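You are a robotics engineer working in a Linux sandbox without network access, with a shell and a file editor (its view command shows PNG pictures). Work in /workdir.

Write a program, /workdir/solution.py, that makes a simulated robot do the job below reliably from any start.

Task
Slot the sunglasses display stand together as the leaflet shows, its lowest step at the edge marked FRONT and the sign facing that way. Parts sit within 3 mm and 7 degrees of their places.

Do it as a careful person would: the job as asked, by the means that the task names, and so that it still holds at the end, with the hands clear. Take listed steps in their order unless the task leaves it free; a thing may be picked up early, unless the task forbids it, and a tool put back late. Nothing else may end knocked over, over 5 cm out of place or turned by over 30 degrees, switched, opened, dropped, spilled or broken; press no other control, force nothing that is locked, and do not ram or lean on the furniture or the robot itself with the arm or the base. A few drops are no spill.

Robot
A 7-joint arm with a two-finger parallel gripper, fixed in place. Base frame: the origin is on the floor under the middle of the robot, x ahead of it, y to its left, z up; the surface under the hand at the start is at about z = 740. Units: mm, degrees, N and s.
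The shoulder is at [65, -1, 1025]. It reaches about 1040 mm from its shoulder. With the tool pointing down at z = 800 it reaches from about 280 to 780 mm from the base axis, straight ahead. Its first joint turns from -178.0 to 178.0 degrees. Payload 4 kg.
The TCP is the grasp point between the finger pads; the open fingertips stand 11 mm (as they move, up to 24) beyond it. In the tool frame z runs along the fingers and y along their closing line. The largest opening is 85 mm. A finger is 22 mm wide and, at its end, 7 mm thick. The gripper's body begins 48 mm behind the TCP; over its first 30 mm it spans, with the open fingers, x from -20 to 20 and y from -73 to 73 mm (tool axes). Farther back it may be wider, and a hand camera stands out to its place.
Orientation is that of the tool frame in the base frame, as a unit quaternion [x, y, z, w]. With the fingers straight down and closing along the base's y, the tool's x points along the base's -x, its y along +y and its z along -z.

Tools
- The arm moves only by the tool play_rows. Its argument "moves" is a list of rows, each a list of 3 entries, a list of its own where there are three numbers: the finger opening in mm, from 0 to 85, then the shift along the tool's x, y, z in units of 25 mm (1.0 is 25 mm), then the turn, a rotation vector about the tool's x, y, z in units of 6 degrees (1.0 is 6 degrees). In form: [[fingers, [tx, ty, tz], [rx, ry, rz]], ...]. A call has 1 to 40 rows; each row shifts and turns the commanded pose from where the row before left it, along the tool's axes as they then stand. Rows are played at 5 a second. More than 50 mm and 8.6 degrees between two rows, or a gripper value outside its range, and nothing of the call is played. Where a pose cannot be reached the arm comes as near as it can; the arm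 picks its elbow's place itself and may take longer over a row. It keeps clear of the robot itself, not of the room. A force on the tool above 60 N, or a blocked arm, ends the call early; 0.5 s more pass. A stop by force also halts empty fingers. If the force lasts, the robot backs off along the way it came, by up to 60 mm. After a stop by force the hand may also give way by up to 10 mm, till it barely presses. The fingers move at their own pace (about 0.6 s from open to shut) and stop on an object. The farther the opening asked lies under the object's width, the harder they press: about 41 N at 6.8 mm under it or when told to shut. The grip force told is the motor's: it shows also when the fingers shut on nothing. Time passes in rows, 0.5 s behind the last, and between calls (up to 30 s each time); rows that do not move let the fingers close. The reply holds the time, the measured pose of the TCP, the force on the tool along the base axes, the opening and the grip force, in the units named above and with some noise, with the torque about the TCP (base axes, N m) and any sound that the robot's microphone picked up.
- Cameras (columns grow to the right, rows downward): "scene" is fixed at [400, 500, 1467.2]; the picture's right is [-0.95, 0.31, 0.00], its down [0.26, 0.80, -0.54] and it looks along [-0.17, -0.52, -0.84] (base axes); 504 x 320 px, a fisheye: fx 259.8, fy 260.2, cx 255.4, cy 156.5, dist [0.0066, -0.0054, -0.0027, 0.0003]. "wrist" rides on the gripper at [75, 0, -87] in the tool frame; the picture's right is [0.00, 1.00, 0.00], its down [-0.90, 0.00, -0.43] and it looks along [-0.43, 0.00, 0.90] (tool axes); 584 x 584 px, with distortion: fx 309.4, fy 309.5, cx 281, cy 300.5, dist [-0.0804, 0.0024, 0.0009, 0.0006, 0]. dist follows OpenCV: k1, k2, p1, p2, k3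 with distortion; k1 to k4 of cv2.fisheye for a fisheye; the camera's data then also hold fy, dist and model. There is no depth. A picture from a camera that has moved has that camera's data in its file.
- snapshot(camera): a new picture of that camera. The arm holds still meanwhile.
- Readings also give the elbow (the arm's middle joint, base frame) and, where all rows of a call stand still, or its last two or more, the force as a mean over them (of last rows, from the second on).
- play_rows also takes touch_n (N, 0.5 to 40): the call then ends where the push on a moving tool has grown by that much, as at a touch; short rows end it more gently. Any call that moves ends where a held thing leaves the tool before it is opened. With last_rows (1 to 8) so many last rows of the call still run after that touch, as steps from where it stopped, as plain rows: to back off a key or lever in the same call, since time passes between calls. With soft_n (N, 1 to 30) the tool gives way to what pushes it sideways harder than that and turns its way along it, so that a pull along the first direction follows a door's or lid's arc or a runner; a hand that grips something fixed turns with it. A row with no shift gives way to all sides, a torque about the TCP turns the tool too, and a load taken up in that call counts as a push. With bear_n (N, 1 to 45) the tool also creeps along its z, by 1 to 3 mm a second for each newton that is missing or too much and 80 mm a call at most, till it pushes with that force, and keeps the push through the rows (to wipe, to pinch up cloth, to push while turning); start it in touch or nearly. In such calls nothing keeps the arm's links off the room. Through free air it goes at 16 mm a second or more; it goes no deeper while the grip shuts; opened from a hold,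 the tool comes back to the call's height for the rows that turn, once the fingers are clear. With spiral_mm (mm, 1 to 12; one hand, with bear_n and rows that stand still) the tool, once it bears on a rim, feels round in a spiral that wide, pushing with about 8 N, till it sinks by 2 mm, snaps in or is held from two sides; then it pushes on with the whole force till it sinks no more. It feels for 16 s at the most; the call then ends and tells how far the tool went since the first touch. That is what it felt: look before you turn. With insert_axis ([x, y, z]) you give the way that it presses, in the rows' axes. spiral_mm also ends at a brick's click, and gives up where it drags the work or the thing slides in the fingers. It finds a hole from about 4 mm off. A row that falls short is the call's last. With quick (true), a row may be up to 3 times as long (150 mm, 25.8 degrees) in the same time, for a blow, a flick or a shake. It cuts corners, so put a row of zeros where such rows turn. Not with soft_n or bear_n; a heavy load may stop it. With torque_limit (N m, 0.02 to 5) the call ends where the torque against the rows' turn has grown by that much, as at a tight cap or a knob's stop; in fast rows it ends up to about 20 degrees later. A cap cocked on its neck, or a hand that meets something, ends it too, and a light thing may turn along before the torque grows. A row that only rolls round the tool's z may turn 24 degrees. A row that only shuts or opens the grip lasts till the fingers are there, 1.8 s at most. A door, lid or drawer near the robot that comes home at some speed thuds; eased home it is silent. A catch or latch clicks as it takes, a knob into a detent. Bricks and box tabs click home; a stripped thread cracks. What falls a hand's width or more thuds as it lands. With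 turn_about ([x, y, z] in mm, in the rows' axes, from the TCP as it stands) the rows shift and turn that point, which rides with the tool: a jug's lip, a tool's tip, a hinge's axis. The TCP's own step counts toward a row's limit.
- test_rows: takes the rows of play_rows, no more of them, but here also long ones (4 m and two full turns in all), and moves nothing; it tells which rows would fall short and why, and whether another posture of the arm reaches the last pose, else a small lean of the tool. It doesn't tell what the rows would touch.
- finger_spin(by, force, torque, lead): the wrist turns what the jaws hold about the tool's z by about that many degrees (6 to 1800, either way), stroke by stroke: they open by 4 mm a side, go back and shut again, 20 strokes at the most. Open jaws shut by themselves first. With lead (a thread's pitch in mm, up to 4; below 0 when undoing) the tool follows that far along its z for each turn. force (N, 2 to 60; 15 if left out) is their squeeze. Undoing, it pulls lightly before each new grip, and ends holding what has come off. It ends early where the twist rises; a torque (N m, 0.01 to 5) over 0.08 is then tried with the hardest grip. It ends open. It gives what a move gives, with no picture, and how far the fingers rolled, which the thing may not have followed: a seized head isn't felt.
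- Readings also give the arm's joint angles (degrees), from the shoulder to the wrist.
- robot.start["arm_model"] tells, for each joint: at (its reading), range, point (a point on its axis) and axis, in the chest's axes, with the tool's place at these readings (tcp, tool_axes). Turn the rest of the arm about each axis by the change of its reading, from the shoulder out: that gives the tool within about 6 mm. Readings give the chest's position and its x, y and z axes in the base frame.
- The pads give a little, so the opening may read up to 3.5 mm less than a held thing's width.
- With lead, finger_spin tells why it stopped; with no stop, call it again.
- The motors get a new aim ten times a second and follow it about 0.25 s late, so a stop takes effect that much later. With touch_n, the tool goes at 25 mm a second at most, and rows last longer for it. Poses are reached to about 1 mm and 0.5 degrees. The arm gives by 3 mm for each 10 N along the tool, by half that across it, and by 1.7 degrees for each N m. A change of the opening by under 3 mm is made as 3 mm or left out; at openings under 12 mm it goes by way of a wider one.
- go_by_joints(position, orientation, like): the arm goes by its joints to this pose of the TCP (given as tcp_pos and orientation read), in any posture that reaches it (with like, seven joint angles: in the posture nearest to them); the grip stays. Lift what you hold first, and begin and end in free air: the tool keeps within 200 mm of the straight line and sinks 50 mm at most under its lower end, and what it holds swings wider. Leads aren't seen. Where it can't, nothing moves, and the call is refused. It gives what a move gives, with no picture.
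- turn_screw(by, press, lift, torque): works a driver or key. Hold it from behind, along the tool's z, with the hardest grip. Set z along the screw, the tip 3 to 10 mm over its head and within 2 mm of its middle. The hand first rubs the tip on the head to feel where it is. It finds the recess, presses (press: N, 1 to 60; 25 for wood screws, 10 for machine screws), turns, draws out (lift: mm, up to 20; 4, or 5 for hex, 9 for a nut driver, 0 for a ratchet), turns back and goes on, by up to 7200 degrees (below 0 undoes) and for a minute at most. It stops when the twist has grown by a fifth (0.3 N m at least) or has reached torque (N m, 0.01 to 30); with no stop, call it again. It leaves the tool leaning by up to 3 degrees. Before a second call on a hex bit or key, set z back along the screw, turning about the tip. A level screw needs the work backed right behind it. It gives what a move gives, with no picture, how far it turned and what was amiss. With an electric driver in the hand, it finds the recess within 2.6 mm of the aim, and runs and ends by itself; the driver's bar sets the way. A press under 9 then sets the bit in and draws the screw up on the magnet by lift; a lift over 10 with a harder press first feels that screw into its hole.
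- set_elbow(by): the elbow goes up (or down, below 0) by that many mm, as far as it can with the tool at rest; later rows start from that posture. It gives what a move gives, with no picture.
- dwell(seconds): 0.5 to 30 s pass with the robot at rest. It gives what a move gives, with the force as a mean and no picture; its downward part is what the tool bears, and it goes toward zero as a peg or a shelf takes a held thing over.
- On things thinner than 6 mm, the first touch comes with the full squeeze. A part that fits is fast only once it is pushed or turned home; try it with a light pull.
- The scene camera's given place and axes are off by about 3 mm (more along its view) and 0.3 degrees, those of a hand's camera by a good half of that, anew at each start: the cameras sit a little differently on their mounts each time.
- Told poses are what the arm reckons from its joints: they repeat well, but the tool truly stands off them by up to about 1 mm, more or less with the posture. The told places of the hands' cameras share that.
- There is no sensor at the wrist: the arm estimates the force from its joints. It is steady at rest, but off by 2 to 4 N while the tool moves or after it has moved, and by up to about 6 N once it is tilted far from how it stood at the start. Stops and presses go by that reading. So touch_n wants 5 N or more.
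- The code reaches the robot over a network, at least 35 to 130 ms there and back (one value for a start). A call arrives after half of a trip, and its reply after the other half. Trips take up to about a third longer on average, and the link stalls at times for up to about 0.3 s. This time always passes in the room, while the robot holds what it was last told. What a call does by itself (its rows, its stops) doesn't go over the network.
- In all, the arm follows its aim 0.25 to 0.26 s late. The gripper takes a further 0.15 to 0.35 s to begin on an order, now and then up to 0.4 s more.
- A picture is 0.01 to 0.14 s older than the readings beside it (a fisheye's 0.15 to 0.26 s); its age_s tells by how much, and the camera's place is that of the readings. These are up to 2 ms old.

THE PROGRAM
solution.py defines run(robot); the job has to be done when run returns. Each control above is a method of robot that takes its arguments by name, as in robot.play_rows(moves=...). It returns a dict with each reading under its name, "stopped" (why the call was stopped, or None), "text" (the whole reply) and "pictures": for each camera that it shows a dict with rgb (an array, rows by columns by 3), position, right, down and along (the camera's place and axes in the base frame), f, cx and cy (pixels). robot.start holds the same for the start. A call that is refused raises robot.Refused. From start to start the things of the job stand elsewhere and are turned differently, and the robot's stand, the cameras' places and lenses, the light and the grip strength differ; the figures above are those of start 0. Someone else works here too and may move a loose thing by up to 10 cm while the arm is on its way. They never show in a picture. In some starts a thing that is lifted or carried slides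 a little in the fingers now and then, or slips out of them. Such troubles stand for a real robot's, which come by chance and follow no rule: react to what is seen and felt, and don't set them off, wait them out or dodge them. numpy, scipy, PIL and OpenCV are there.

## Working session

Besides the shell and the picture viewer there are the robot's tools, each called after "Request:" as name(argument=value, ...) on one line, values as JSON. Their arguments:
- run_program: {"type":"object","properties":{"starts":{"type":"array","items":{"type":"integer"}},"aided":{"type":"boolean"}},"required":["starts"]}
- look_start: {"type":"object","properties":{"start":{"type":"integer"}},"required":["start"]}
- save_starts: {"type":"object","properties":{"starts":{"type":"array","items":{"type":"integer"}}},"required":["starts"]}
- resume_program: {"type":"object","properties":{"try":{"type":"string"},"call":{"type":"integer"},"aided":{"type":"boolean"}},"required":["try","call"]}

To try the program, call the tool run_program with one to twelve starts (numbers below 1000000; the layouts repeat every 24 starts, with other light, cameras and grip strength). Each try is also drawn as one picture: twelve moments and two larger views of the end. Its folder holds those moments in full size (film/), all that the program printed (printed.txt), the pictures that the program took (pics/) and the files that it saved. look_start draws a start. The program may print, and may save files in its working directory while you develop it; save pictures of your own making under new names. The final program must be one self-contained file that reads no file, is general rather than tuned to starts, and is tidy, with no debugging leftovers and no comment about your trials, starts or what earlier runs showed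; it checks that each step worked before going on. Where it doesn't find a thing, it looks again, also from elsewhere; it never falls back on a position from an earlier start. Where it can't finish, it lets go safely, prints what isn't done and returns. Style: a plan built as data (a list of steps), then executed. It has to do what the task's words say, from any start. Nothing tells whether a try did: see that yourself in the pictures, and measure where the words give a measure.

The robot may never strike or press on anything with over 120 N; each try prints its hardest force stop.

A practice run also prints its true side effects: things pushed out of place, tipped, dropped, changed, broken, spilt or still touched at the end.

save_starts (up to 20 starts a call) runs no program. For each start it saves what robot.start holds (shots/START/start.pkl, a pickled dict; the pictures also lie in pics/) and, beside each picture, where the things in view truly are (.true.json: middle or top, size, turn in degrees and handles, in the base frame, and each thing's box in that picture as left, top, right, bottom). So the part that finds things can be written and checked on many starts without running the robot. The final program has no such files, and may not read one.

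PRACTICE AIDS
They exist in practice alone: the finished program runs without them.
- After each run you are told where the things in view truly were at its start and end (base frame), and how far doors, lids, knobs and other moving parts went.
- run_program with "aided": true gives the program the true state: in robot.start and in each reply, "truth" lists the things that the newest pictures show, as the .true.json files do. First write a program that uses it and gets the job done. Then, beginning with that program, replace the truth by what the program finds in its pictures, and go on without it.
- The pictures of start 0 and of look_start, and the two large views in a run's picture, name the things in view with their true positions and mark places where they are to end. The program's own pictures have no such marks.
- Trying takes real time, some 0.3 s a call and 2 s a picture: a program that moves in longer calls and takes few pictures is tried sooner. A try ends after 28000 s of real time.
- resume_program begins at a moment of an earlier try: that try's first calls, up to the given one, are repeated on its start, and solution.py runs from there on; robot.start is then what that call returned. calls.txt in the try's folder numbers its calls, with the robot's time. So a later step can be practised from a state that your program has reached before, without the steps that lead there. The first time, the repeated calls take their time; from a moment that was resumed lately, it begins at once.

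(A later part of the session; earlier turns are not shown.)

```bash
cd /workdir; cat src/40_arm.py src/45_plan.py
```

```text
# ---------------------------------------------------------------- the arm

TOUCH = 6.0
SWIVEL = 22.0


class Kinematics:
    """The arm with its elbow straight above the line from shoulder to wrist."""

    def __init__(self, start):
        model = start["arm_model"]
        points = np.array(model["point"]) + start["chest position"]
        self.shoulder = np.r_[points[0, :2], points[1, 2]]
        self.upper = np.linalg.norm(points[3] - self.shoulder)
        self.fore = np.linalg.norm(points[5] - points[3])
        self.hand = np.linalg.norm(np.array(model["tcp"]) - model["point"][5])
        ranges = np.array(model["range"], float) + np.outer((6, 1, 0, 0, 31, 0, 21), (1, -1))
        self.lowest, self.highest = ranges.T
        self.lowest[[1, 3, 5]] = -6, 12, 20

    def bearing(self, point):
        return yaw_of(point[:2] - self.shoulder[:2])

    def wrist(self, tools):
        return tools[..., :3, 3] - self.hand * tools[..., :3, 2]

    def joints(self, tools):
        """Joint angles for one tool pose or an array of them."""
        x, y, z = np.moveaxis(self.wrist(tools) - self.shoulder, -1, 0)
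        excess = x * x + y * y + z * z - self.upper ** 2 - self.fore ** 2
        bend = np.arccos(np.clip(excess / (2 * self.upper * self.fore), -1, 1))
        rise = np.arctan2(self.fore * np.sin(bend), self.upper + self.fore * np.cos(bend))
        swing, pitch = np.arctan2(y, x), np.arctan2(np.hypot(x, y), z) - rise
        c, s, up, out = np.cos(swing), np.sin(swing), np.cos(pitch + bend), np.sin(pitch + bend)
        forearm = np.array([[up * c, up * s, -out], [-s, c, 0 * c], [out * c, out * s, up]])
        left = np.einsum("ij...,...jk->ik...", forearm, tools[..., :3, :3])
        roll, spin = np.arctan2(left[1, 2], left[0, 2]), np.arctan2(-left[2, 1], left[2, 0])
        tilt = np.arccos(np.clip(left[2, 2], -1, 1))
        return np.degrees(np.array([swing, pitch, 0 * c, bend, -roll, tilt, -spin]).T)

    def ease(self, joints):
        """How many degrees the joints keep from their ends, and elbow and wrist from straight."""
        return np.minimum(joints - self.lowest, self.highest - joints).min(-1)

    def forearm(self, tool, joints):
        """Points along the forearm."""
        elbow = apply(flat(*self.shoulder, joints[0]) @ pose(turn=(0, joints[1], 0)), Z * self.upper)
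        return np.linspace(elbow, self.wrist(tool), 8)


class Arm:
    """Moves the hand and keeps track of its pose, its aim and its opening."""

    def __init__(self, robot):
        self.robot = robot
        self.model = Kinematics(robot.start)
        self.correction = np.eye(4)
        self.order = 85.0
        self.note(robot.start)
        self.aim = self.tool

    def note(self, reply):
        self.reading = reply
        self.tool = pose_of(Rotation.from_quat(reply["orientation"]).as_matrix(), reply["tcp_pos"])
        self.opening = reply["grip_width"]
        return reply["stopped"]

    def play(self, poses, **options):
        """Plays one row to each pose; gives the reason for a stop, or None."""
        for first in range(0, len(poses), 40):
            batch = [self.aim] + poses[first:first + 40]
            steps = [inverse(a) @ b for a, b in zip(batch, batch[1:])]
            rows = [[float(self.order), (s[:3, 3] / 25).tolist(), (turn_of(s) / 6).tolist()]
                    for s in steps]
            stopped = self.note(self.robot.play_rows(moves=rows, **options))
            self.aim = batch[-1]
            if stopped and "row's line" in stopped:
                self.aim = min((between(a, b, k) for a, b in zip(batch, batch[1:])
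                                for k in np.linspace(0, 1, 11)), key=lambda p: gap(p, self.tool)[0])
            elif stopped or options.keys() & {"bear_n", "soft_n"}:
                self.aim = self.tool
            if stopped:
                return stopped
        return None

    def glide(self, goal, step, **options):
        distance, angle = gap(self.aim, goal)
        count = int(max(distance / step, angle / 7)) + 1
        return self.play([between(self.aim, goal, (k + 1) / count) for k in range(count)], **options)

    def move(self, goal, step=30.0, **options):
        """A straight move through free air, which has to arrive."""
        for _ in range(2):
            stopped = self.glide(goal, step=step, **options)
            distance, angle = gap(self.tool, goal)
            if stopped:
                raise Trouble(f"a move was {stopped}")
            if distance < 2 and angle < 1.2:
                self.aim = between(self.aim, self.tool, 0.15)
                return
            self.aim = self.tool
        raise Trouble("the hand did not get to its place")

    def settle(self, goal):
        """Goes to a goal close by, and corrects what is left of the distance."""
        for _ in range(4):
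            self.play([shifted(self.aim, goal[:3, 3] - self.tool[:3, 3])])
            if gap(goal, self.tool)[0] < 0.3:
                return

    def cramped(self, goal):
        """Whether the wrist is turned over, or too near an end, for the way to the goal."""
        roll, tilt, spin = self.reading["joint angles"][4:]
        twisted = tilt < 0 or max(abs(roll), abs(spin)) > 171
        beyond = self.model.ease(self.model.joints(self.tool)) < -2
        return (twisted or beyond) and way_length(self.aim, goal) > 40

    def follow(self, path):
        """Goes along a path in short stretches with the elbow up; tells whether it got to the end."""
        for goal in path:
            start = self.aim
            distance, angle = gap(start, goal)
            count = int(max(distance / 300, angle / 35)) + 1
            for k in range(count):
                if self.cramped(path[-1]):
                    return False
                self.move(between(start, goal, (k + 1) / count))
                for _ in range(2):
                    if abs(self.reading["joint angles"][2]) > SWIVEL:
                        self.note(self.robot.set_elbow(by=150))
        return True

    def feel(self, goal, step=2.0, force=TOUCH):
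        """Goes slowly toward the goal; tells whether something was touched."""
        stopped = self.glide(goal, step=step, touch_n=force)
        if stopped and "force" not in stopped:
            raise Trouble(f"a move was {stopped}")
        return bool(stopped)

    def holds(self, width):
        return abs(self.opening - width) < 3.5 and self.reading["finger_force"] > 8

    def grip(self, opening):
        self.order = opening
        self.play([self.aim])

    def rest(self, seconds):
        self.note(self.robot.dwell(seconds=seconds))

    def swing(self, goal):
        """Goes by the joints, into the posture with the elbow up."""
        self.note(self.robot.go_by_joints(
            position=goal[:3, 3].tolist(), like=self.model.joints(goal).tolist(),
            orientation=Rotation.from_matrix(goal[:3, :3]).as_quat().tolist()))
        self.aim = goal if gap(goal, self.tool)[0] < 3 else self.tool

    def look(self):
        view = View(self.robot.snapshot(camera="wrist")["pictures"]["wrist"], self.tool, self.opening)
        view.camera = view.told @ self.correction
        return view
# ---------------------------------------------------------------- kinds of parts and the plan

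Grasp = collections.namedtuple("Grasp", "hand width opening cost grazes", defaults=[False])
Step = collections.namedtuple("Step", "name kind place onto")


class Kind:
    """A kind of part: its grasps, how deep it enters the stand, and the holders it comes in."""

    def __init__(self, name, shape, colours, grasps, entry, reversible, holders=()):
        self.name, self.shape, self.colours, self.grasps = name, shape, colours, grasps
        self.entry, self.holders = entry, holders
        self.turns = [pose(), HALF_TURN] if reversible else [pose()]
        self.hands = np.array([grasp.hand for grasp in grasps])


def pinches(frame, depth, width, spare, cost, leans=range(-180, 180, 5)):
    """Grasps from all round the frame's y axis, with the fingertips this deep beyond it."""
    reach = pose((depth - fingertip(width)) * Z)
    return [Grasp(frame @ hand_pose((0, 0, 0), yaw, lean) @ reach, width, width + spare, cost)
            for yaw, lean in itertools.product((0, 180), leans)]


def skims(frame, width, spare, cost):
    """Grasps on the edges of a plate that lies flat in the frame, with the pads grazing the ground."""
    return [grasp._replace(grazes=True)
            for face in (frame, frame @ pose(turn=180 * X)) for lean in range(-55, 56, 5)
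            for grasp in pinches(face @ pose(11 * abs(np.sin(np.radians(lean))) * Z),
                                 0, width, spare, cost, [lean])]


def side_grasps():
    """Grasps on the edges of a side's post; for when it lies flat, also on those of its steps."""
    grasps = [grasp for lean in range(-60, 81, 5) for grasp in
              pinches(flat(66, 0, 160, 90), 22, 24, 16, abs(lean - 28) / 2, [lean])]
    for x, z, width, spare, cost in ((66, 145, 24, 16, 36), (44, 107, 68, 14, 26)):
        grasps += pinches(flat(x, 0, z + 6, 90), 6, width, spare, cost)
        grasps += skims(flat(x, 0, z, 90) @ pose(turn=90 * Y), width, spare, cost + 4)
    return grasps + skims(pose((-45, 0, 27), 90 * X), 54, 14, 40)


def cross_grasps(height, face_spots, edge_spots):
    """Grasps on a rail's or the sign's faces, and on its long edges for when it lies flat."""
    grasps = []
    for (x, z), depth, spare in itertools.product(face_spots, (11, 5), (12, 8)):
        cost = abs(x) / 5 + (11 - depth) / 2 + 12 - spare
        grasps += pinches(flat(x, 0, z), depth, 6, spare, cost, range(-180, 180, 6))
    for x in edge_spots:
        frame = pose((x, 0, height / 2), 90 * X)
        grasps += pinches(frame, 8, height, 14, 10 + abs(x) / 5)
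        grasps += skims(frame, height, 14, 15 + abs(x) / 5)
    return grasps


def rest_grasps():
    """Grasps on a nose rest: high on its gables, or from all round by gables, flanks or ends."""
    grasps = [grasp for spare in (10, 6) for grasp in
              pinches(flat(0, 0, 27), 5, 20, spare, 10 - spare, range(-24, 37, 12))]
    pairs = ((flat(0, 0, 17), 20, 8), (flat(0, 0, 13, 90), 22, 9), (pose(20 * Z, 90 * X), 40, 20))
    for (frame, width, cost), depth in itertools.product(pairs, (5, 2.5, 0, -2.5)):
        grasps += pinches(frame, depth, width, 9, cost + 1.5 * (5 - depth))
    return grasps


def across(step):
    """Where a rail or the sign sits in the notches of one of the sides' steps."""
    _, y, top = STEPS[step]
    return flat(0, y, SIDE_FOOT + top + CROSS_FOOT)


RAIL_GRASPS = cross_grasps(30, [(x, 15) for x in (0, -14, 14, -27, 27)] + [(-45, 23), (45, 23)],
                           (-81, -64, -52, -40, -28, 28, 40, 52, 64, 81))
SIGN_GRASPS = cross_grasps(66, [(x, 48) for x in (0, -25, 25)], (-76, -60, -45, -28, -10, 10, 28, 45, 60, 76))
REST_GRASPS = rest_grasps()
SIDE_KIND = Kind("side", SIDE, ("teal",), side_grasps(), 12, False, SIDE_HOLDERS)
RAIL_KIND = Kind("rail", RAIL, ("black", "grey"), RAIL_GRASPS, 30, True, RAIL_HOLDERS)
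SIGN_KIND = Kind("sign", SIGN, ("white", "cream"), SIGN_GRASPS, 30, False, SIGN_HOLDERS)
PLATE_KINDS = [SIGN_KIND, SIDE_KIND, RAIL_KIND]
REST_KINDS = [Kind(f"{colour} nose rest", REST, (colour,), REST_GRASPS, 20, True)
              for colour in ("red", "yellow", "blue")]
ON_SEAT = flat(0, 0, SEAT - REST_SLOT)
SIDES = ("left side", "right side")

# The leaflet's steps, with each part's place in the frame of the base, whose FRONT is toward -y.
PLAN = [
    Step("left side", SIDE_KIND, flat(-SPAN, 0, SIDE_FOOT, 90), ()),
    Step("right side", SIDE_KIND, flat(SPAN, 0, SIDE_FOOT, 90), ()),
    Step("lowest rail", RAIL_KIND, across(0), SIDES),
    Step("middle rail", RAIL_KIND, across(1), SIDES),
    Step("top rail", RAIL_KIND, across(2), SIDES),
    Step("red nose rest", REST_KINDS[0], across(0) @ ON_SEAT, ("lowest rail",)),
    Step("yellow nose rest", REST_KINDS[1], across(1) @ ON_SEAT, ("middle rail",)),
    Step("blue nose rest", REST_KINDS[2], across(2) @ ON_SEAT, ("top rail",)),
    Step("sign", SIGN_KIND, across(3), SIDES),
]
```

```bash
cd /workdir; cat src/50_scene.py src/55_moves.py
```

```text
# ---------------------------------------------------------------- the scene and ways through it

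WAY_ROOM = 15.0
TIGHT_ROOM = 1.0
FOREARM_RADIUS = 52.0
TABLE = Shape([], [box((-1500, 1500), (-1500, 1500), (-300, 0))])
WALL = Shape([], [box((0, 300), (-1500, 1500), (-300, 1500))])
COLUMN = Shape([], [box((-75, 75), (-75, 75), (-300, 90))])
TOPS = {BASE: BASE_TOP, RAIL_BOARD: BOARD_TOP, SIDE_BOARD: BOARD_TOP}


class Thing:
    """Something in the scene. A part has a kind; in the hand it has a grasp and a hold, which is
    its pose in the tool's frame; in the stand it has the step that put it there."""

    def __init__(self, shape, place, kind=None):
        self.shape, self.place, self.kind = shape, place, kind
        self.grasp = self.hold = self.step = None
        self.measured, self.setbacks = False, 0

    @property
    def middle(self):
        return apply(self.place, self.shape.middle)

    @property
    def upright(self):
        return self.place[2, 2] > 0.99

    @property
    def on_end(self):
        return self.shape is not REST and abs(self.place[2, 0]) > 0.95


class Scene:
    """What is known of the things around the arm."""

    def __init__(self, model):
        self.model = model
        self.fixtures = {"table": Thing(TABLE, flat(0, 0, TABLE_Z)),
                         "column": Thing(COLUMN, pose(model.shoulder))}
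        self.loose, self.built, self.load = [], {}, None
        self.table_frame = self.table_extent = None
        self.random = np.random.default_rng(0)

    @property
    def base(self):
        return self.fixtures["base"]

    @property
    def stand(self):
        return [self.base] + list(self.built.values())

    @property
    def things(self):
        return [*self.fixtures.values(), *self.loose, *self.built.values()]

    def others(self, *without):
        return [(thing.shape, thing.place) for thing in self.things if thing not in without]

    def missing(self, kind):
        """How many parts of a kind the plan needs beyond those that are known."""
        known = sum(thing.kind is kind for thing in self.things)
        return sum(step.kind is kind for step in PLAN) - known

    def holders(self):
        """Each holder on the boards that are known, with its board."""
        boards = (("side board", SIGN_HOLDERS + SIDE_HOLDERS), ("rail board", RAIL_HOLDERS))
        return [(self.fixtures[name], holder) for name, holders in boards
                if name in self.fixtures for holder in holders]

    def inset(self, points):
        """How far points lie inside the table's edges."""
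        local = apply(inverse(self.table_frame), points)[..., :2]
        return np.minimum(local - self.table_extent[0], self.table_extent[1] - local).min(-1)

    def levels(self, point):
        """The heights on which a thing at about this point may rest."""
        levels = [TABLE_Z]
        for thing in [thing for thing in self.fixtures.values() if thing.shape in TOPS]:
            beyond = (np.abs(apply(inverse(thing.place), point)) - thing.shape.high)[:2].max()
            if beyond < -25:
                return [TABLE_Z + TOPS[thing.shape]]
            levels += [TABLE_Z + TOPS[thing.shape]] * int(beyond < 15)
        return levels

    def is_home(self, step, place):
        """Whether a part at this place sits where the step wants it."""
        middle = pose(step.kind.shape.middle)
        gaps = [gap(place @ middle, self.base.place @ step.place @ turn @ middle)
                for turn in step.kind.turns]
        return any(distance < 3 and angle < 6 for distance, angle in gaps)

    def room(self, tool, opening, limit, part=None, hold=None):
        """The room around hand and forearm, and around the part if it is held; -1 out of reach."""
        joints = self.model.joints(tool)
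        if self.model.ease(joints) < 0:
            return -1.0
        others = self.others(part)
        limit = clearance(hand_hull(round(opening)), tool, others, limit, TIGHT_ROOM / 2)
        if hold is not None and limit > 0:
            limit = clearance(part.shape, tool @ hold, others, limit, TIGHT_ROOM / 2)
        forearm = self.model.forearm(tool, joints)
        for shape, place in others:
            if shape is not COLUMN and limit > 0:
                local = apply(inverse(place), forearm)
                limit = shape.nearness(local, limit + FOREARM_RADIUS) - FOREARM_RADIUS
        return limit

    def waypoints(self, ends):
        points = []
        for end in ends:
            inward = -heading(self.model.bearing(self.model.wrist(end)))
            upright = hand_pose(end[:3, 3], yaw_of(np.cross(Z, end[:3, 1])))
            points += [end @ pose(-back * Z) for back in (50, 120)]
            for tool in [end, upright] if gap(end, upright)[1] > 10 else [end]:
                points += [shifted(tool, rise * Z + pull * inward) for rise, pull in
                           itertools.product((0, 45, 100, 170, 250), (-80, 0, 90, 190)) if rise or pull]
        for bearing in np.linspace(*[self.model.bearing(end[:3, 3]) for end in ends], 3):
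            middle = self.model.shoulder + 400 * heading(bearing) + 50 * Z
            points += [hand_pose(middle, bearing + turn) for turn in (-70, 0, 70)]
        return points

    def scattered(self, ends):
        """Waypoints at random above and around the ends, for where the usual ones give no way."""
        steps = self.random.normal(0, 1, (60, 2, 3)) * self.random.random((60, 1, 1))
        return [shifted(end, 110 * np.r_[shift[:2], abs(shift[2])]) @ pose(turn=25 * turn)
                for end in ends for shift, turn in steps]

    def path(self, start, goal, opening):
        """A clear path for the hand and what it holds, or None."""
        ends = [start, goal]
        nodes = ends + self.waypoints(ends)
        return self.shortest(nodes, opening) or self.shortest(nodes + self.scattered(ends), opening)

    def shortest(self, nodes, opening):
        """The shortest clear path from the first node to the second, or None.

        A held part is kept over the table if it can be. Only legs that would be used are checked.
        """
        load = (self.load, self.load.hold) if self.load else ()
        ends = [(end[:3, 3], self.room(end, opening, WAY_ROOM, *load)) for end in nodes[:2]]

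        def clear(tool):
            needs = [max(room - 1.5, 0.1) + max(np.linalg.norm(tool[:3, 3] - point) / 5 - 7, 0)
                     for point, room in ends]
            need = min(WAY_ROOM, *needs)
            return self.room(tool, opening, need + 0.5, *load) >= need

        @functools.cache
        def node_clear(k):
            return k < 2 or clear(nodes[k])

        @functools.cache
        def leg_clear(i, j):
            count = int(way_length(nodes[i], nodes[j]) / 16) + 2
            tools = np.array([between(nodes[i], nodes[j], k / count) for k in range(count + 1)])
            joints = self.model.joints(tools)
            if self.model.ease(joints[1:-1]).min() < 0 or np.abs(np.diff(joints, axis=0)).max() > 22:
                return False
            return all(clear(tools[k]) for k in sorted(range(1, count), key=lambda k: -(k & -k)))

        tolls = [30 + (4 * max(110 - self.inset(apply(node @ load[1], load[0].shape.middle)), 0)
                       if load else 0) for node in nodes]
        lengths = way_length(np.array(nodes), np.array(nodes)[:, None]) + np.add.outer(tolls, tolls)
        for _ in range(1500):
            _, toward = dijkstra(lengths, indices=1, return_predecessors=True)
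            if toward[0] < 0:
                break
            order = [0]
            while order[-1] != 1:
                order.append(toward[order[-1]])
            legs = zip(order, order[1:])
            if blocked := [k for k in order if not node_clear(k)]:
                lengths[blocked] = lengths[:, blocked] = 0
            elif leg := next((leg for leg in legs if not leg_clear(*sorted(leg))), None):
                lengths[leg] = lengths[leg[::-1]] = 0
            else:
                return [nodes[k] for k in order[1:]]
        return None

    def viewpoints(self, target, distance, aside, start, opening):
        """Hand poses from which the camera sees the target past the fingers, the nearest first."""
        ahead = apply(MOUNT, distance * unit((aside, -0.3, 1)))
        bearing, sway = self.model.bearing(target) + self.random.uniform(-12, 12), self.random.uniform(-5, 5)
        tools = [(hand_pose(target, bearing + turn, lean + sway) @ pose(-ahead), abs(turn) + 4 * abs(lean - 15))
                 for turn in range(-120, 121, 30) for lean in (15, 0, 30, 45)]
        for tool, _ in sorted(tools, key=lambda item: 2 * item[1] + way_length(start, item[0])):
            joints = self.model.joints(tool)
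            if self.model.ease(joints) > 4 and joints[1] > 4 and self.room(tool, opening, 21) > 20:
                yield tool
# ---------------------------------------------------------------- choosing grasps and spots

APPROACH = 60.0
LIFT = 32.0
HOVER = 10.0
LEANS = (-46.0, 72.0)
Transfer = collections.namedtuple("Transfer", "grasp lift spot")


class Spot:
    """A place for a part, tied to the things that will carry it, and how deep the part enters.

    On a rough spot the part is only let down, to lie as it may.
    """

    def __init__(self, ties, entry=0.0, cost=0.0, step=None):
        self.ties, self.entry, self.cost, self.step = ties, entry, cost, step
        self.rough = False

    @property
    def place(self):
        first, *more = [thing.place @ tie for thing, tie in self.ties]
        return between(first, more[0], 0.5) if more else first

    @property
    def rise(self):
        return max(self.entry + HOVER, 22.0) * Z


def leans_of(tools):
    """The hand's lean toward the camera's side, and its lean along the fingers' closing line."""
    x, y, z = np.moveaxis(tools[..., 2, :3], -1, 0)
    return np.degrees(np.arctan2(x, -z)), np.degrees(np.arcsin(np.clip(y, -1, 1)))


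class Planner:
    """Finds how to bring a part into the stand: at once, or by way of spots where it is regrasped."""

    def __init__(self, scene):
        self.scene = scene
        self.random = np.random.default_rng(0)
        self.shunned = []

    # ---- spots

    def stand_spots(self, step):
        scene = self.scene
        ties = [(part, inverse(part.step.place) @ step.place)
                for part in map(scene.built.get, step.onto)] or [(scene.base, step.place)]
        return [Spot([(thing, tie @ turn) for thing, tie in ties], step.kind.entry, step=step)
                for turn in step.kind.turns]

    def blockers(self, step):
        """The loose parts that are in the way where the step's part goes in."""
        spot = self.stand_spots(step)[0]
        way = [(step.kind.shape, shifted(spot.place, share * spot.rise)) for share in (0, 0.5, 1)]
        return [part for part in self.scene.loose if clearance(part.shape, part.place, way, 4) < 3]

    def table_spots(self, part, stances):
        """Free spots on the table for a part in the given stances, each with its cost."""
        scene, shape = self.scene, part.shape
        table = scene.fixtures["table"]
        others = scene.others(part, table)

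        def cost(point):
            reach = np.linalg.norm((point - scene.model.shoulder)[:2])
            return (abs(reach - 470) + 0.3 * np.linalg.norm(point - part.middle)
                    + 2 * max(90 - scene.inset(point), 0)) / 40

        grid = list(itertools.product(np.arange(-520, 500, 40), np.arange(-180, 200, 30), [0]))
        points = [point for point in sorted(apply(scene.table_frame, grid), key=cost)
                  if scene.inset(point) > 38 and clearance(REST, pose(point), others, 29) > 28]
        spots, used = [], []
        for point in points:
            if len(used) < 10 and all(np.linalg.norm(point - other) > 45 for other in used):
                places = [(flat(*point, yaw_of(scene.table_frame[:, 0]) + yaw) @ turned, extra)
                          for yaw in range(0, 360, 30) for turned, extra in stances]
                free = [Spot([(table, inverse(table.place) @ place)], cost=cost(point) + extra)
                        for place, extra in places if shape is REST
                        or scene.inset(apply(place, shape.corners)).min() > 20
                        and clearance(shape, place, others, 7, 5) > 6]
                spots += free
                used += [point] * bool(free)
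        return spots

    def rough_spots(self, part, place):
        """Spots just over the table for a part in the attitude of the given place."""
        spots = self.table_spots(part, [(shifted(stance(part.shape, turn_of(place)), 12 * Z), 0)])
        for spot in spots:
            spot.rough = True
        return spots

    def holder_spots(self, part, on_end):
        """Spots in free holders, for a plate upright or on one of its ends."""
        spots, loose = [], [(other.shape, other.place) for other in self.scene.loose if other is not part]
        ends = [stance(part.shape, way * 90 * Y) for way in (-1, 1)]
        for board, holder in self.scene.holders():
            if holder in SIDE_HOLDERS or part.shape is not SIDE:
                poses = itertools.product((-holder.x, holder.x), ends) if on_end else [(0, pose())]
                spots += [Spot([(board, flat(x, holder.y, BOARD_TOP, yaw) @ turned)], holder.height)
                          for x, turned in poses for yaw in (0, 180)]
        return [spot for spot in spots if clearance(part.shape, spot.place, loose, 9) > 8]

    def ranks(self, part, step):
        """What gives the spots for a part, from those in the stand to those farthest from that."""
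        shape = part.shape
        if shape is REST:
            standing = [(stance(REST, tilt * axis), abs(tilt) / 2)
                        for tilt in (-14, -7, 7, 14) for axis in (X, Y)] + [(pose(), 0)]
            lying = [(turned @ turn, 0) for turned in REST_STANCES[1:] for turn in part.kind.turns]
            ranks = [lambda: self.table_spots(part, standing)]
        else:
            lying = [(stance(shape, way * 90 * X), 0) for way in (-1, 1)]
            ranks = [functools.partial(self.holder_spots, part, on_end)
                     for on_end in ((False,) if shape is SIDE else (False, True))]
        ranks = [lambda: self.stand_spots(step), *ranks, lambda: self.table_spots(part, lying)]
        return [functools.cache(rank) for rank in ranks]

    # ---- grasps

    def way_out(self, part, place):
        """The shift that lifts a part off its place: straight up, unless something is in that way."""
        others = self.scene.others(part)

        def worth(shift):
            length = np.linalg.norm(shift)
            return min(clearance(part.shape, shifted(place, shift * way / length), others, -1.5)
                       for way in np.geomspace(3, length, 8)) - length / 100

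        return max([LIFT * Z] + [LIFT * Z + aside * heading(yaw) for aside in (22, 110)
                                 for yaw in range(0, 360, 30)], key=worth)

    def strains(self, tools, lift, spare):
        """How awkward it is to grip or let go at each tool pose; infinite where it can't be done."""
        model, (lean, tilt) = self.scene.model, leans_of(tools)
        strains = np.full(lean.shape, np.inf)
        able = (lean > LEANS[0] + spare) & (lean < LEANS[1] - spare) & (np.abs(tilt) < 50 - spare)
        tools = tools[able]
        raised = tools.copy()
        raised[:, :3, 3] += lift
        joints = np.array([model.joints(t) for t in (tools, raised, tools @ pose(-APPROACH * Z))])
        ease = model.ease(joints).min(0)
        lowest = (tools[:, 2, :3] @ np.vstack(HAND_BULK).T).min(1) + tools[:, 2, 3]
        strain = ((lean[able] - 3) ** 2 / 200 + tilt[able] ** 2 / 60 + np.maximum(15 - ease, 0) / 2
                  + np.maximum(45 - joints[..., 5].min(0), 0) / 3)
        for tool in self.shunned:
            strain += 8 * np.exp(-(way_length(tools, tool) / 70) ** 2)
        strains[able] = np.where((ease > 4 + spare) & (lowest > TABLE_Z + 4), strain, np.inf)
        return strains

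    def station_room(self, part, place, grasp, lift):
        """The room for the open hand to come to a part at a place, and to lift it from there."""
        scene, tool = self.scene, place @ grasp.hand
        if scene.room(tool, grasp.opening, 2, part) < TIGHT_ROOM:
            return 0.0
        room = 7.0
        for back in (8, 22, 40, APPROACH):
            room = scene.room(tool @ pose(-back * Z), grasp.opening, room, part)
        room = scene.room(shifted(tool, lift / 2), grasp.width, room, part)
        return scene.room(shifted(tool, lift), grasp.width, room, part, inverse(grasp.hand))

    def best_pair(self, part, grasps, costs, room_here, spots, useful, spare=0):
        """The grasp and the spot that go together best, or None."""
        if not (spots and grasps):
            return None
        places = np.array([spot.place for spot in spots])
        tools = places[:, None] @ np.array([grasp.hand for grasp in grasps])
        costs = (self.strains(tools, spots[0].rise, spare) + costs
                 + [[spot.cost + self.random.random()] for spot in spots])
        if spots[0].step:
            # The camera sees most of the stand from the side of its middle.
            costs += tools[..., :3, 0] @ self.scene.base.place[:3, 0] * spots[0].step.place[0, 3] / 15
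        best, least, checks, futile = None, np.inf, collections.Counter(), set()
        for k, g in zip(*np.unravel_index(np.argsort(costs, axis=None), costs.shape)):
            if costs[k, g] >= least or checks.total() > (60 if best else 500) or len(futile) > 30:
                break
            if k in futile or checks[g] > 30 or room_here(grasps[g]) < TIGHT_ROOM:
                continue
            checks[g] += 1
            room = min(room_here(grasps[g]), self.station_room(part, places[k], grasps[g], spots[k].rise))
            if room > TIGHT_ROOM and costs[k, g] + 3 * (7 - room) < least:
                if useful(spots[k]):
                    best, least = (grasps[g], spots[k]), costs[k, g] + 3 * (7 - room)
                else:
                    futile.add(k)
        return best

    def rough_grasps(self, part):
        """The part's grasps with the hand set upright, which only serve to move it somewhere else."""
        tools = part.place @ part.kind.hands
        lean, tilt = leans_of(tools)
        for k in np.flatnonzero((np.abs(lean) < 8) & (np.abs(tilt) < 50)):
            grasp = part.kind.grasps[k]
            reach = pose(fingertip(grasp.width) * Z)
            for sink, aside in itertools.product((0, 4), (0, -4, 4)):
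                tip = (tools[k] @ reach)[:3, 3] - sink * Z
                tool = hand_pose(tip, yaw_of(np.cross(Z, tools[k, :3, 1]))) @ pose(aside * Y) @ inverse(reach)
                yield grasp._replace(hand=inverse(part.place) @ tool, grazes=True,
                                     cost=grasp.cost - sink + abs(aside))

    def search(self, part, place, lift, grasps, ranks, spare=0):
        """A move from a place to the first rank of spots from which the part can go on; or None."""
        strains = self.strains(place @ np.reshape([grasp.hand for grasp in grasps], (-1, 4, 4)), lift, spare)
        able = np.flatnonzero(strains < np.inf)
        grasps, rooms = [grasps[k] for k in able], {}
        costs = strains[able] + [grasp.cost for grasp in grasps] + self.random.random(len(able)) / 2

        def room_here(grasp):
            if id(grasp) not in rooms:
                rooms[id(grasp)] = self.station_room(part, place, grasp, lift)
            return rooms[id(grasp)]

        for k, rank in enumerate(ranks):
            useful = functools.cache(
                lambda spot: not k or self.search(part, spot.place, LIFT * Z, part.kind.grasps, ranks[:k], 3))
            if pair := self.best_pair(part, grasps, costs, room_here, rank(), useful, spare):
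                return Transfer(pair[0], lift, pair[1])
        return None

    def transfer(self, part, step):
        """The next move for a part, or None."""
        place, lift, grasps = part.place, self.way_out(part, part.place), part.kind.grasps
        ranks = self.ranks(part, step) if part.kind is step.kind else []
        return (self.search(part, place, lift, grasps, ranks)
                or self.search(part, place, lift, grasps + list(self.rough_grasps(part)),
                               [lambda: self.rough_spots(part, place)]))

    def refuge(self, part, tool, roughly):
        """A spot outside the stand for the part as it is held, or None."""
        grasp = part.grasp._replace(hand=inverse(part.hold))
        upright = hand_pose(tool[:3, 3], 0)
        ranks = [] if roughly else self.ranks(part, None)[1:]
        for rank in ranks + [functools.partial(self.rough_spots, part, hand @ part.hold) for hand in (tool, upright)]:
            if pair := self.best_pair(part, [grasp], 0, lambda _: 7, rank(), lambda _: True):
                return pair[1]
        return None
```

```bash
cd /workdir; cat src/60_survey.py
```

```text
# ---------------------------------------------------------------- looking about

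LOOKING_OPENING = 30
REST_AREA = 700.0
# The least and the most that the table may reach from the base: left and front, right and back.
EXTENT_BOUNDS = (((-600, -240), (560, 200)), ((-400, -150), (600, 600)))
FAINT_PLATE, ROUGH_PLATE, EXACT_PLATE = 0.3, 0.9, 1.3
# Where to look, from the base: first in any case, and then while something is missing.
SURVEY = (((-330, -20), (0, 20), (310, -30)),
          ((420, 130), (120, 60), (-120, 60), (-440, 130)),
          ((-300, -90), (0, 100), (300, -90)))


Outcome = collections.namedtuple("Outcome", "score place")


def ranked(outcomes):
    return sorted(outcomes, key=lambda outcome: -outcome.score)


def leanings(shape, place):
    """A plate's place and, if it stands, those where it leans to either side in its slot."""
    if abs(place[2, 1]) > 0.3:
        return [place]
    foot = pose((*apply(place, shape.middle)[:2], apply(place, shape.corners)[:, 2].min()))
    return [foot @ pose(turn=lean * np.cross(Z, place[:3, 1])) @ inverse(foot) @ place
            for lean in (0, 3.5, -3.5, 7, -7)]


def fit(sights, doubt, pivot, search=True):
    """Moves things together onto their edges; sights lists (view, shape, place, other things).

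    Gives the move, which is a shift and a turn about the pivot's axes, and the match. A search
    farther afield has to match clearly better than the edges that lie nearest.
    """
    def move(values):
        return pivot @ pose(values[:3], values[3:]) @ inverse(pivot)

    def model(values):
        moved = move(values)
        return [inverse(view.camera) @ moved @ place for view, _, place, _ in sights]

    shapes = [(view, shape, others) for view, shape, _, others in sights]
    match = align(shapes, model, doubt, False)
    if search and match.score < 1.42:
        farther = align(shapes, model, doubt)
        match = farther if farther.score > match.score + 0.02 else match
    return move(match.values), match


class Surveyor:
    """Takes pictures from where they tell most, and keeps the scene up to date with them."""

    def __init__(self, arm, scene):
        self.arm, self.scene = arm, scene
        self.palette = None
        self.calibrated, self.former = False, None
        self.random = np.random.default_rng(0)

    def travel(self, goal):
        arm = self.arm
        for _ in range(4):
            if arm.cramped(goal):
                self.unwind()
            elif not (path := self.scene.path(arm.aim, goal, arm.opening)):
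                if arm.aim[2, 3] > TABLE_Z + 330 or arm.feel(shifted(arm.aim, 70 * Z), 5, 2 * TOUCH):
                    break
            elif arm.follow(path):
                return
        raise Trouble("there is no clear way for the hand")

    def unwind(self):
        """Brings the arm back into its usual posture, high over the table."""
        arm, bearing = self.arm, self.arm.model.bearing(self.scene.base.middle) + 10
        station = hand_pose(arm.model.shoulder + 400 * heading(bearing) + 120 * Z, bearing)
        arm.glide(shifted(arm.aim, np.clip(station[2, 3] - arm.aim[2, 3], 0, 200) * Z), 20)
        arm.glide(pose_of(arm.aim[:3, :3], station[:3, 3]), 25)
        arm.swing(station)

    def look_at(self, target, distance, suits=lambda eye: True):
        """A view of the target from a place that suits, or None if there is no such place."""
        for aside in (0.3, -0.3, 0, 0.6, -0.6) if distance < 300 else (0, 0.4, -0.4):
            for tool in self.scene.viewpoints(target, distance, aside, self.arm.aim, self.arm.opening):
                if suits((tool @ MOUNT)[:3, 3]):
                    self.travel(tool)
                    return self.arm.look()
        return None

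    def looks(self, thing, distance, count, favoured=lambda direction: True):
        """Up to so many views of a thing, each from a clearly different direction than the others."""
        def suits(eye, likeness, picky):
            direction = unit(eye - thing.middle)
            return (favoured(direction) or not picky) and all(direction @ other < likeness for other in taken)

        taken = []
        for _ in range(count):
            for likeness, picky in ((0.88, True), (0.88, False), (0.97, False)):
                if view := self.look_at(thing.middle, distance, lambda eye: suits(eye, likeness, picky)):
                    taken.append(unit(view.eye - thing.middle))
                    yield view
                    break

    def hiders(self, view, thing=None):
        """What may stand between the camera and a thing."""
        load = self.scene.load
        hiders = [(shape, place, 0.8) for shape, place in self.scene.others(thing) if len(shape.points)]
        hiders.append((hand_shape(round(view.opening)), view.tool, 2.0))
        return hiders + ([(load.shape, view.tool @ load.hold, 2.0)] if load and load is not thing else [])

    def measure(self, things, views, doubt, search=True, least=0.6):
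        """Corrects the places of things that move together, if their edges are found.

        The doubt is along and about level axes, with x along the first thing's length.
        """
        sights = [(view, thing.shape, thing.place, self.hiders(view, thing))
                  for view in views for thing in things]
        pivot = flat(*things[0].middle, yaw_of(things[0].place[:, 0]))
        move, match = fit(sights, doubt, pivot, search)
        match.good = match.points > 12 and match.share > least
        for thing in things if match.good else ():
            thing.place = move @ thing.place
        return match

    # ---- the table and what stands on it

    def find_table(self):
        """Looks around from above until the base shows."""
        arm, shoulder = self.arm, self.arm.model.shoulder
        arm.order = LOOKING_OPENING
        arm.move(shifted(arm.aim, max(shoulder[2] + 55 - arm.aim[2, 3], 0) * Z))
        start = arm.model.bearing(arm.aim[:3, 3])
        for turn in (0, 35, -35, 70, -70):
            arm.swing(hand_pose(shoulder + 380 * heading(start + turn) + 65 * Z, start + turn, 15))
            view = arm.look()
            self.palette = Palette(view)
            if self.find_base([view]):
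                self.scene.table_frame = self.scene.base.place
                self.find_wall([view])
                return
        raise Trouble("the base is not in sight")

    def find_base(self, views):
        """Places the base and what is built on it; which end is FRONT is read later."""
        scene = self.scene
        places = find_patches(self.palette, views, "brown", TABLE_Z + BASE_TOP, ((-105, 105), (-88, 88)),
                              ((-125, 125), (-108, 108)), range(0, 180, 3))
        known = "base" in scene.fixtures
        if known and self.measure(scene.stand, views, (4, 4, 0, 0, 0, 1), least=0.65).good:
            return True
        for place in places:
            behind = scene.base.place[:3, 1] if known else place[:3, 3] - scene.model.shoulder
            place = place if place[:3, 1] @ behind > 0 else place @ HALF_TURN
            move = place @ inverse(scene.fixtures.setdefault("base", Thing(BASE, place)).place)
            for thing in scene.stand:
                thing.place = move @ thing.place
            self.measure(scene.stand, views, (5, 5, 0, 0, 0, 1.5))
        return bool(places)

    def find_wall(self, views):
        """The table stands against a wall at its right, so the arm keeps to this side of it."""
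        scene = self.scene
        extent = table_extent(self.palette, views, scene.table_frame)
        if scene.table_extent is not None:
            extent = np.array([np.minimum(extent[0], scene.table_extent[0]),
                               np.maximum(extent[1], scene.table_extent[1])])
        scene.table_extent = extent.clip(*EXTENT_BOUNDS)
        scene.fixtures["wall"] = Thing(WALL, scene.table_frame @ pose(X * (scene.table_extent[1, 0] - 10)))

    def find_fixtures(self, views):
        def on_table(points):
            return scene.inset(points) > 0

        scene = self.scene
        yaw = round(yaw_of(scene.table_frame[:, 0]))
        for place in find_patches(self.palette, views, "white", TABLE_Z, ((-210, 210), (0, 24)),
                                  ((-226, 226), (-24, 24)), range(yaw - 30, yaw + 31, 2), area=on_table):
            scene.fixtures["leaflet"] = Thing(LEAFLET, place)
            self.measure([scene.fixtures["leaflet"]], views, (15, 4, 0, 0, 0, 1.5), least=0.5)
        for place in find_patches(self.palette, views, "wood", TABLE_Z + BOARD_TOP, ((-125, 125),) * 2,
                                  ((-145, 145),) * 2, range(yaw - 45, yaw + 45, 3), 2, on_table):
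            left = apply(inverse(scene.table_frame), place[:3, 3])[0] < 0
            name, shape = ("side board", SIDE_BOARD) if left else ("rail board", RAIL_BOARD)
            scene.fixtures[name] = Thing(shape, place)
            self.measure([scene.fixtures[name]], views, (5, 5, 0, 0, 0, 1.5), least=0.4)

    def survey(self):
        """Looks over the table and finds all the things on it anew."""
        scene, views = self.scene, []
        self.former = scene.loose if scene.loose or scene.built else self.former
        if scene.table_frame is None:
            self.find_table()
        for spots in SURVEY:
            earlier = list(views)
            for spot in spots:
                target = apply(scene.table_frame, (*spot, 0))
                if view := self.look_at(target, 440, lambda eye: all(
                        np.linalg.norm(eye - other.eye) > 130 for other in earlier)):
                    views.append(view)
                    self.find_wall([view])
            self.find_things(views)
            if not self.calibrated:
                self.calibrate()
                for view in views:
                    view.camera = view.told @ self.arm.correction
                self.find_things(views)
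            for name, part in list(scene.built.items()):
                if not self.confirm(part, views):
                    del scene.built[name]
            for kind in PLATE_KINDS:
                for _ in range(scene.missing(kind)):
                    self.find_strays(kind, views)
            if not any(scene.missing(step.kind) > 0 for step in PLAN):
                return

    def find_things(self, views):
        self.scene.loose = []
        if not self.find_base(views):
            raise Trouble("the base is not in sight")
        self.find_fixtures(views)
        for board, holder in self.scene.holders():
            kind = next(kind for kind in PLATE_KINDS if holder in kind.holders)
            if self.scene.missing(kind) > 0:
                self.spot_in_holder(kind, board.place @ flat(0, holder.y, BOARD_TOP), views)
        for kind in REST_KINDS:
            if self.scene.missing(kind) > 0:
                self.spot_rest(kind, views)

    def find_strays(self, kind, views):
        """Adds plates that are neither in their holders nor in the stand, if a close look bears them out."""
        scene, tried = self.scene, []
        guesses = [part.place for part in self.former or () if part.kind is kind]
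        for score, place in self.plate_places(Thing(kind.shape, None, kind), views, guesses):
            part = Thing(kind.shape, place, kind)
            if (score > FAINT_PLATE and scene.missing(kind) > 0 and len(tried) < 3
                    and part.middle[2] < TABLE_Z + 200 and scene.inset(part.middle) > 0
                    and all(np.linalg.norm(part.middle - point) > 90 for point in tried)):
                tried.append(part.middle)
                scene.loose.append(part)
                if not self.inspect_plate(part):
                    scene.loose.remove(part)

    def calibrate(self):
        """Finds how the camera sits on the hand, and FRONT, from three views of the base."""
        base, views = self.scene.base, []
        bearing = self.arm.model.bearing(base.middle)
        for yaw in bearing + np.array([-85, 0, 85]):
            self.travel(hand_pose(base.middle + 125 * Z - 40 * heading(yaw), yaw))
            views.append(self.arm.look())

        def moved(values):
            return base.place @ pose(values[:3], values[3] * Z)

        def model(values):
            return [inverse(view.told @ pose(values[4:7], values[7:])) @ moved(values) for view in views]

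        match = align([(view, BASE, self.hiders(view, base)) for view in views], model,
                      (3, 3, 0.2, 1, 2, 2, 2, 0.2, 0.2, 0.2))
        if match.share < 0.75:
            raise Trouble("the base is not where it was")
        base.place, self.arm.correction = moved(match.values), pose(match.values[4:7], match.values[7:])
        label = np.array([(x, y, BASE_TOP) for x in range(-34, 35, 2) for y in range(-84, -60, 2)])
        base.place = max((base.place, base.place @ HALF_TURN), key=lambda place: sum(
            self.palette.share(view, apply(place, label), "white") for view in views))
        self.calibrated = True

    # ---- the loose parts

    def spot_in_holder(self, kind, place, views):
        """Adds a plate if the views show it standing at about this place; faintly will do if it is expected."""
        expected = self.former is None or any(gap(part.place, place)[0] < 12 for part in self.former)
        turns = (pose(), HALF_TURN) if kind is SIDE_KIND else (pose(),)
        parts = [Thing(kind.shape, place @ turn, kind) for turn in turns]
        matches = [self.measure([part], views, (5, 2, 0, 1, 0, 1), least=0.42 if expected else 0.6)
                   for part in parts]
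        match, part = max(zip(matches, parts), key=lambda pair: pair[0].share)
        if match.good:
            part.measured = match.share > 0.6 and match.score > 1.0 and kind is not SIGN_KIND
            self.scene.loose.append(part)

    def worth(self, view, part):
        """How much each pixel speaks for or against a plate there; nothing where it could hide."""
        own = cv2.morphologyEx(self.palette.mask(view, *part.kind.colours), cv2.MORPH_OPEN, np.ones((2, 2)))
        own = cv2.dilate(own, cv2.getStructuringElement(cv2.MORPH_CROSS, (3, 3)))
        ground = self.palette.mask(view, "table", "wood", "brown")
        columns, rows = np.meshgrid(*[np.arange(1.5, size, 4) for size in own.shape[::-1]])
        points = view.on_level(np.c_[columns.ravel(), rows.ravel()], TABLE_Z)
        hiders = [(shape, place, margin + 2.5) for shape, place, margin in self.hiders(view, part)
                  if shape not in TOPS]
        clear = (self.scene.inset(points) > 4) & view.unhidden(points, hiders)
        base = self.scene.base.place
        on_top = view.on_level(view.project(points), TABLE_Z + BASE_TOP)
        clear &= view.unhidden(points, [(BASE, base, 2.0)]) | (
            np.abs(apply(inverse(base), on_top)[:, :2]) < BASE.high[:2] - 4).all(1)
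        clear = cv2.resize(clear.reshape(rows.shape).astype(np.float32), own.shape[::-1])
        return cv2.GaussianBlur((own - (1 - own) * (0.3 + 0.7 * ground)) * clear, (0, 0), 1.2)

    def plate_places(self, plate, views, guesses):
        """Places where a plate would rest on something and suit colours and edges, the best first.

        Each comes with its score: up to 1.5 for the edges and 0.5 for the colour.
        """
        def rated(place):
            plate.place = place
            match = self.measure([plate], views, (2.5, 2.5, 2.5, 3, 1.5, 1.5), least=0)
            face = apply(plate.place, plate.shape.face)
            colour = np.hstack([view.sample(worth, view.project(face)[None], 0)
                                for view, worth in zip(views, worths)])
            room = clearance(plate.shape, plate.place, self.scene.others(plate), 7)
            score = (min(match.points / 100, 1) * match.score + 0.5 * colour.sum() / (np.abs(colour).sum() + 30)
                     - 0.08 * max(room - 2, 0) - 0.15 * max(-room - 1.5, 0))
            return Outcome(score, plate.place)

        worths = [self.worth(view, plate) for view in views]
        search = PlateSearch(views, worths, plate.shape, self.scene.levels, self.random)
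        guesses = [place for guess in guesses for place in leanings(plate.shape, guess)]
        before, middle = plate.place, pose(plate.shape.middle)
        outcomes = ranked(map(rated, guesses + search.places(True, 6) + search.places(False, 6)))
        outcomes += [rated(place @ middle @ pose(turn=180 * X) @ inverse(middle)) for _, place in outcomes[:1]]
        plate.place = before
        return ranked(outcomes)

    def settle_plate(self, plate, views, margin):
        """Places a plate exactly, if the views allow it and tell its top from its foot by the margin."""
        (score, place), *more = self.plate_places(plate, views, [plate.place])
        if score > ROUGH_PLATE:
            plate.place = place
        plate.measured = score > EXACT_PLATE and all(
            other.score < score - margin for other in more if other.place[:3, 2] @ place[:3, 2] < 0)
        if not plate.measured:
            return False
        self.lay_flat(plate, views)
        if plate.shape is SIGN:
            face = self.printed_face(plate, views)
            plate.place, plate.measured = plate.place @ (HALF_TURN if face > 0 else pose()), face != 0
        return plate.measured

    def lay_flat(self, plate, views):
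        """Takes a plate to lie flat on the level under it if that suits the views about as well."""
        def rated(place):
            plate.place = place
            return self.measure([plate], views, (1, 1, 0, 0, 0, 0.7), False).score, plate.place

        up, middle = plate.place[:3, 1] * np.sign(plate.place[2, 1]), plate.middle
        for level in self.scene.levels(middle):
            if abs(middle[2] - level - HALF) < 2.5 and up[2] > 0.985:
                flatten = pose((*middle[:2], level + HALF), np.degrees(np.cross(up, Z))) @ pose(-middle)
                (score, place), (flat_score, flat_place) = map(rated, (plate.place, flatten @ plate.place))
                plate.place = flat_place if flat_score > score - 0.1 else place

    def printed_face(self, sign, views):
        """-1 or 1 for the face, along y, that bears the sign's print; 0 if no view tells."""
        x, z = np.meshgrid(np.arange(-54, 54), np.arange(14, 60))
        inks = {}
        for view in views:
            facing = unit(view.eye - sign.middle) @ sign.place[:3, 1]
            points = apply(sign.place, np.dstack([x, np.full(x.shape, np.sign(facing) * HALF), z]))
            seen = view.unhidden(points.reshape(-1, 3), self.hiders(view, sign)).reshape(x.shape)
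            if abs(facing) > 0.4 and seen.mean() > 0.75:
                shade = cv2.GaussianBlur(view.sample(view.rgb, view.project(points)).mean(-1), (0, 0), 0.7)
                ink = np.percentile((1 - shade / cv2.morphologyEx(shade, cv2.MORPH_CLOSE, np.ones((9, 9))))[seen], 88)
                inks[np.sign(facing)] = max(ink, inks.get(np.sign(facing), 0))
        face = max(inks, key=inks.get, default=0)
        return face if inks.get(face, 0) > 0.08 else -face

    def blob(self, view, colour, near=None):
        """A rest's patch in a view, on the table and not among the prints on leaflet or sign."""
        prints = [(shape, place, 2.0) for shape, place in self.scene.others() if shape in (LEAFLET, SIGN)]

        def allowed(point):
            close = near is None or np.linalg.norm(point - near) < 60
            return close and self.scene.inset(point) > -20 and view.unhidden(point[None], prints)[0]

        return find_blob(self.palette, view, colour, REST_AREA, allowed)

    def spot_rest(self, kind, views):
        """Adds a rest to the scene, roughly, if the views show it."""
        blobs = [blob for view in views if (blob := self.blob(view, kind.colours[0]))]
        if blobs:
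            point = max(blobs, key=lambda blob: blob.area).point
            blobs = [blob for blob in blobs if np.linalg.norm(blob.point - point) < 50]
            _, place = silhouette_places(blobs, REST, REST_STANCES, self.scene.levels(point))[0]
            self.scene.loose.append(Thing(REST, place, kind))

    def inspect(self, part):
        """Finds just how a loose part stands or lies, from close views in different directions."""
        if not (self.inspect_rest if part.shape is REST else self.inspect_plate)(part):
            self.scene.loose.remove(part)
            raise Trouble(f"the {part.kind.name} is not where it was")

    def inspect_plate(self, plate):
        def faces(direction):
            return len(views) % 2 or abs(direction @ plate.place[:3, 1]) > 0.45

        views = []
        for view in self.looks(plate, 280, 4, faces):
            views.append(view)
            if len(views) > 1 and self.settle_plate(plate, views, 0.04 * (4 - len(views))):
                return True
        return False

    def inspect_rest(self, rest):
        views, blobs = [], []
        for view in self.looks(rest, 190, 5):
            if blob := self.blob(view, rest.kind.colours[0]):
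                if np.linalg.norm(blob.point - rest.middle) > 35:
                    views, blobs, rest.place = [], [], shifted(rest.place, blob.point - rest.middle)
                blobs.append(blob)
            views.append(view)
            if blobs and len(views) + len(blobs) > 3 and self.settle_rest(rest, views, blobs):
                return True
        return False

    def settle_rest(self, rest, views, blobs):
        """Gives a rest the place that suits its outline and its edges; it may lean on something."""
        guess, outcomes = rest.place, []
        places = silhouette_places(blobs, REST, REST_STANCES, self.scene.levels(blobs[-1].point))
        for (_, place), loose in itertools.product(places[:6], (False, True)):
            rest.place = place
            doubt = (1.5, 1.5, 2, 5, 5, 4) if loose else (1.2, 1.2, 0.2, 0.2, 0.2, 4)
            share = self.measure([rest], views, doubt, least=0).share
            outline = np.mean([blob.score(apply(rest.place, REST.corners)) for blob in blobs])
            outcomes.append((share + 0.5 * outline - 0.08 * loose, rest.place))
        score, place = max(outcomes, key=lambda outcome: outcome[0])
        rest.measured = score > 0.93
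        rest.place = place if rest.measured else guess
        return rest.measured

    def watch_rests(self, view):
        """Notes any loose rest that the view shows away from where it was."""
        for rest in [part for part in self.scene.loose if part.shape is REST]:
            blob = self.blob(view, rest.kind.colours[0])
            if blob and np.linalg.norm(np.cross(rest.middle - view.eye, view.rays(blob.centre)[0])) > 20:
                self.scene.loose.remove(rest)
                self.spot_rest(rest.kind, [view])

    # ---- the parts in the stand

    def shows_home(self, part, views):
        """Whether the views show a part of the stand in its place, and the sign facing FRONT."""
        self.measure(self.scene.stand, views, (1, 1, 0, 0, 0, 0.4))
        placed = part.place
        match = self.measure([part], views, (1.2, 1.2, 1, 1.5, 0.7, 0.8))
        home = match.good and match.worst > 0.45 and self.scene.is_home(part.step, part.place)
        home = home and (part.shape is not SIGN or self.printed_face(part, views) < 0)
        part.place = placed
        return home

    def confirm(self, part, views):
        """Whether a part of the stand is in its place; it gets closer looks if the views do not show it."""
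        closer = self.looks(part, 260, 2, lambda direction: direction @ self.scene.base.place[:3, 1] < -0.45)
        return self.shows_home(part, views) or any(self.shows_home(part, [view]) for view in closer)
```

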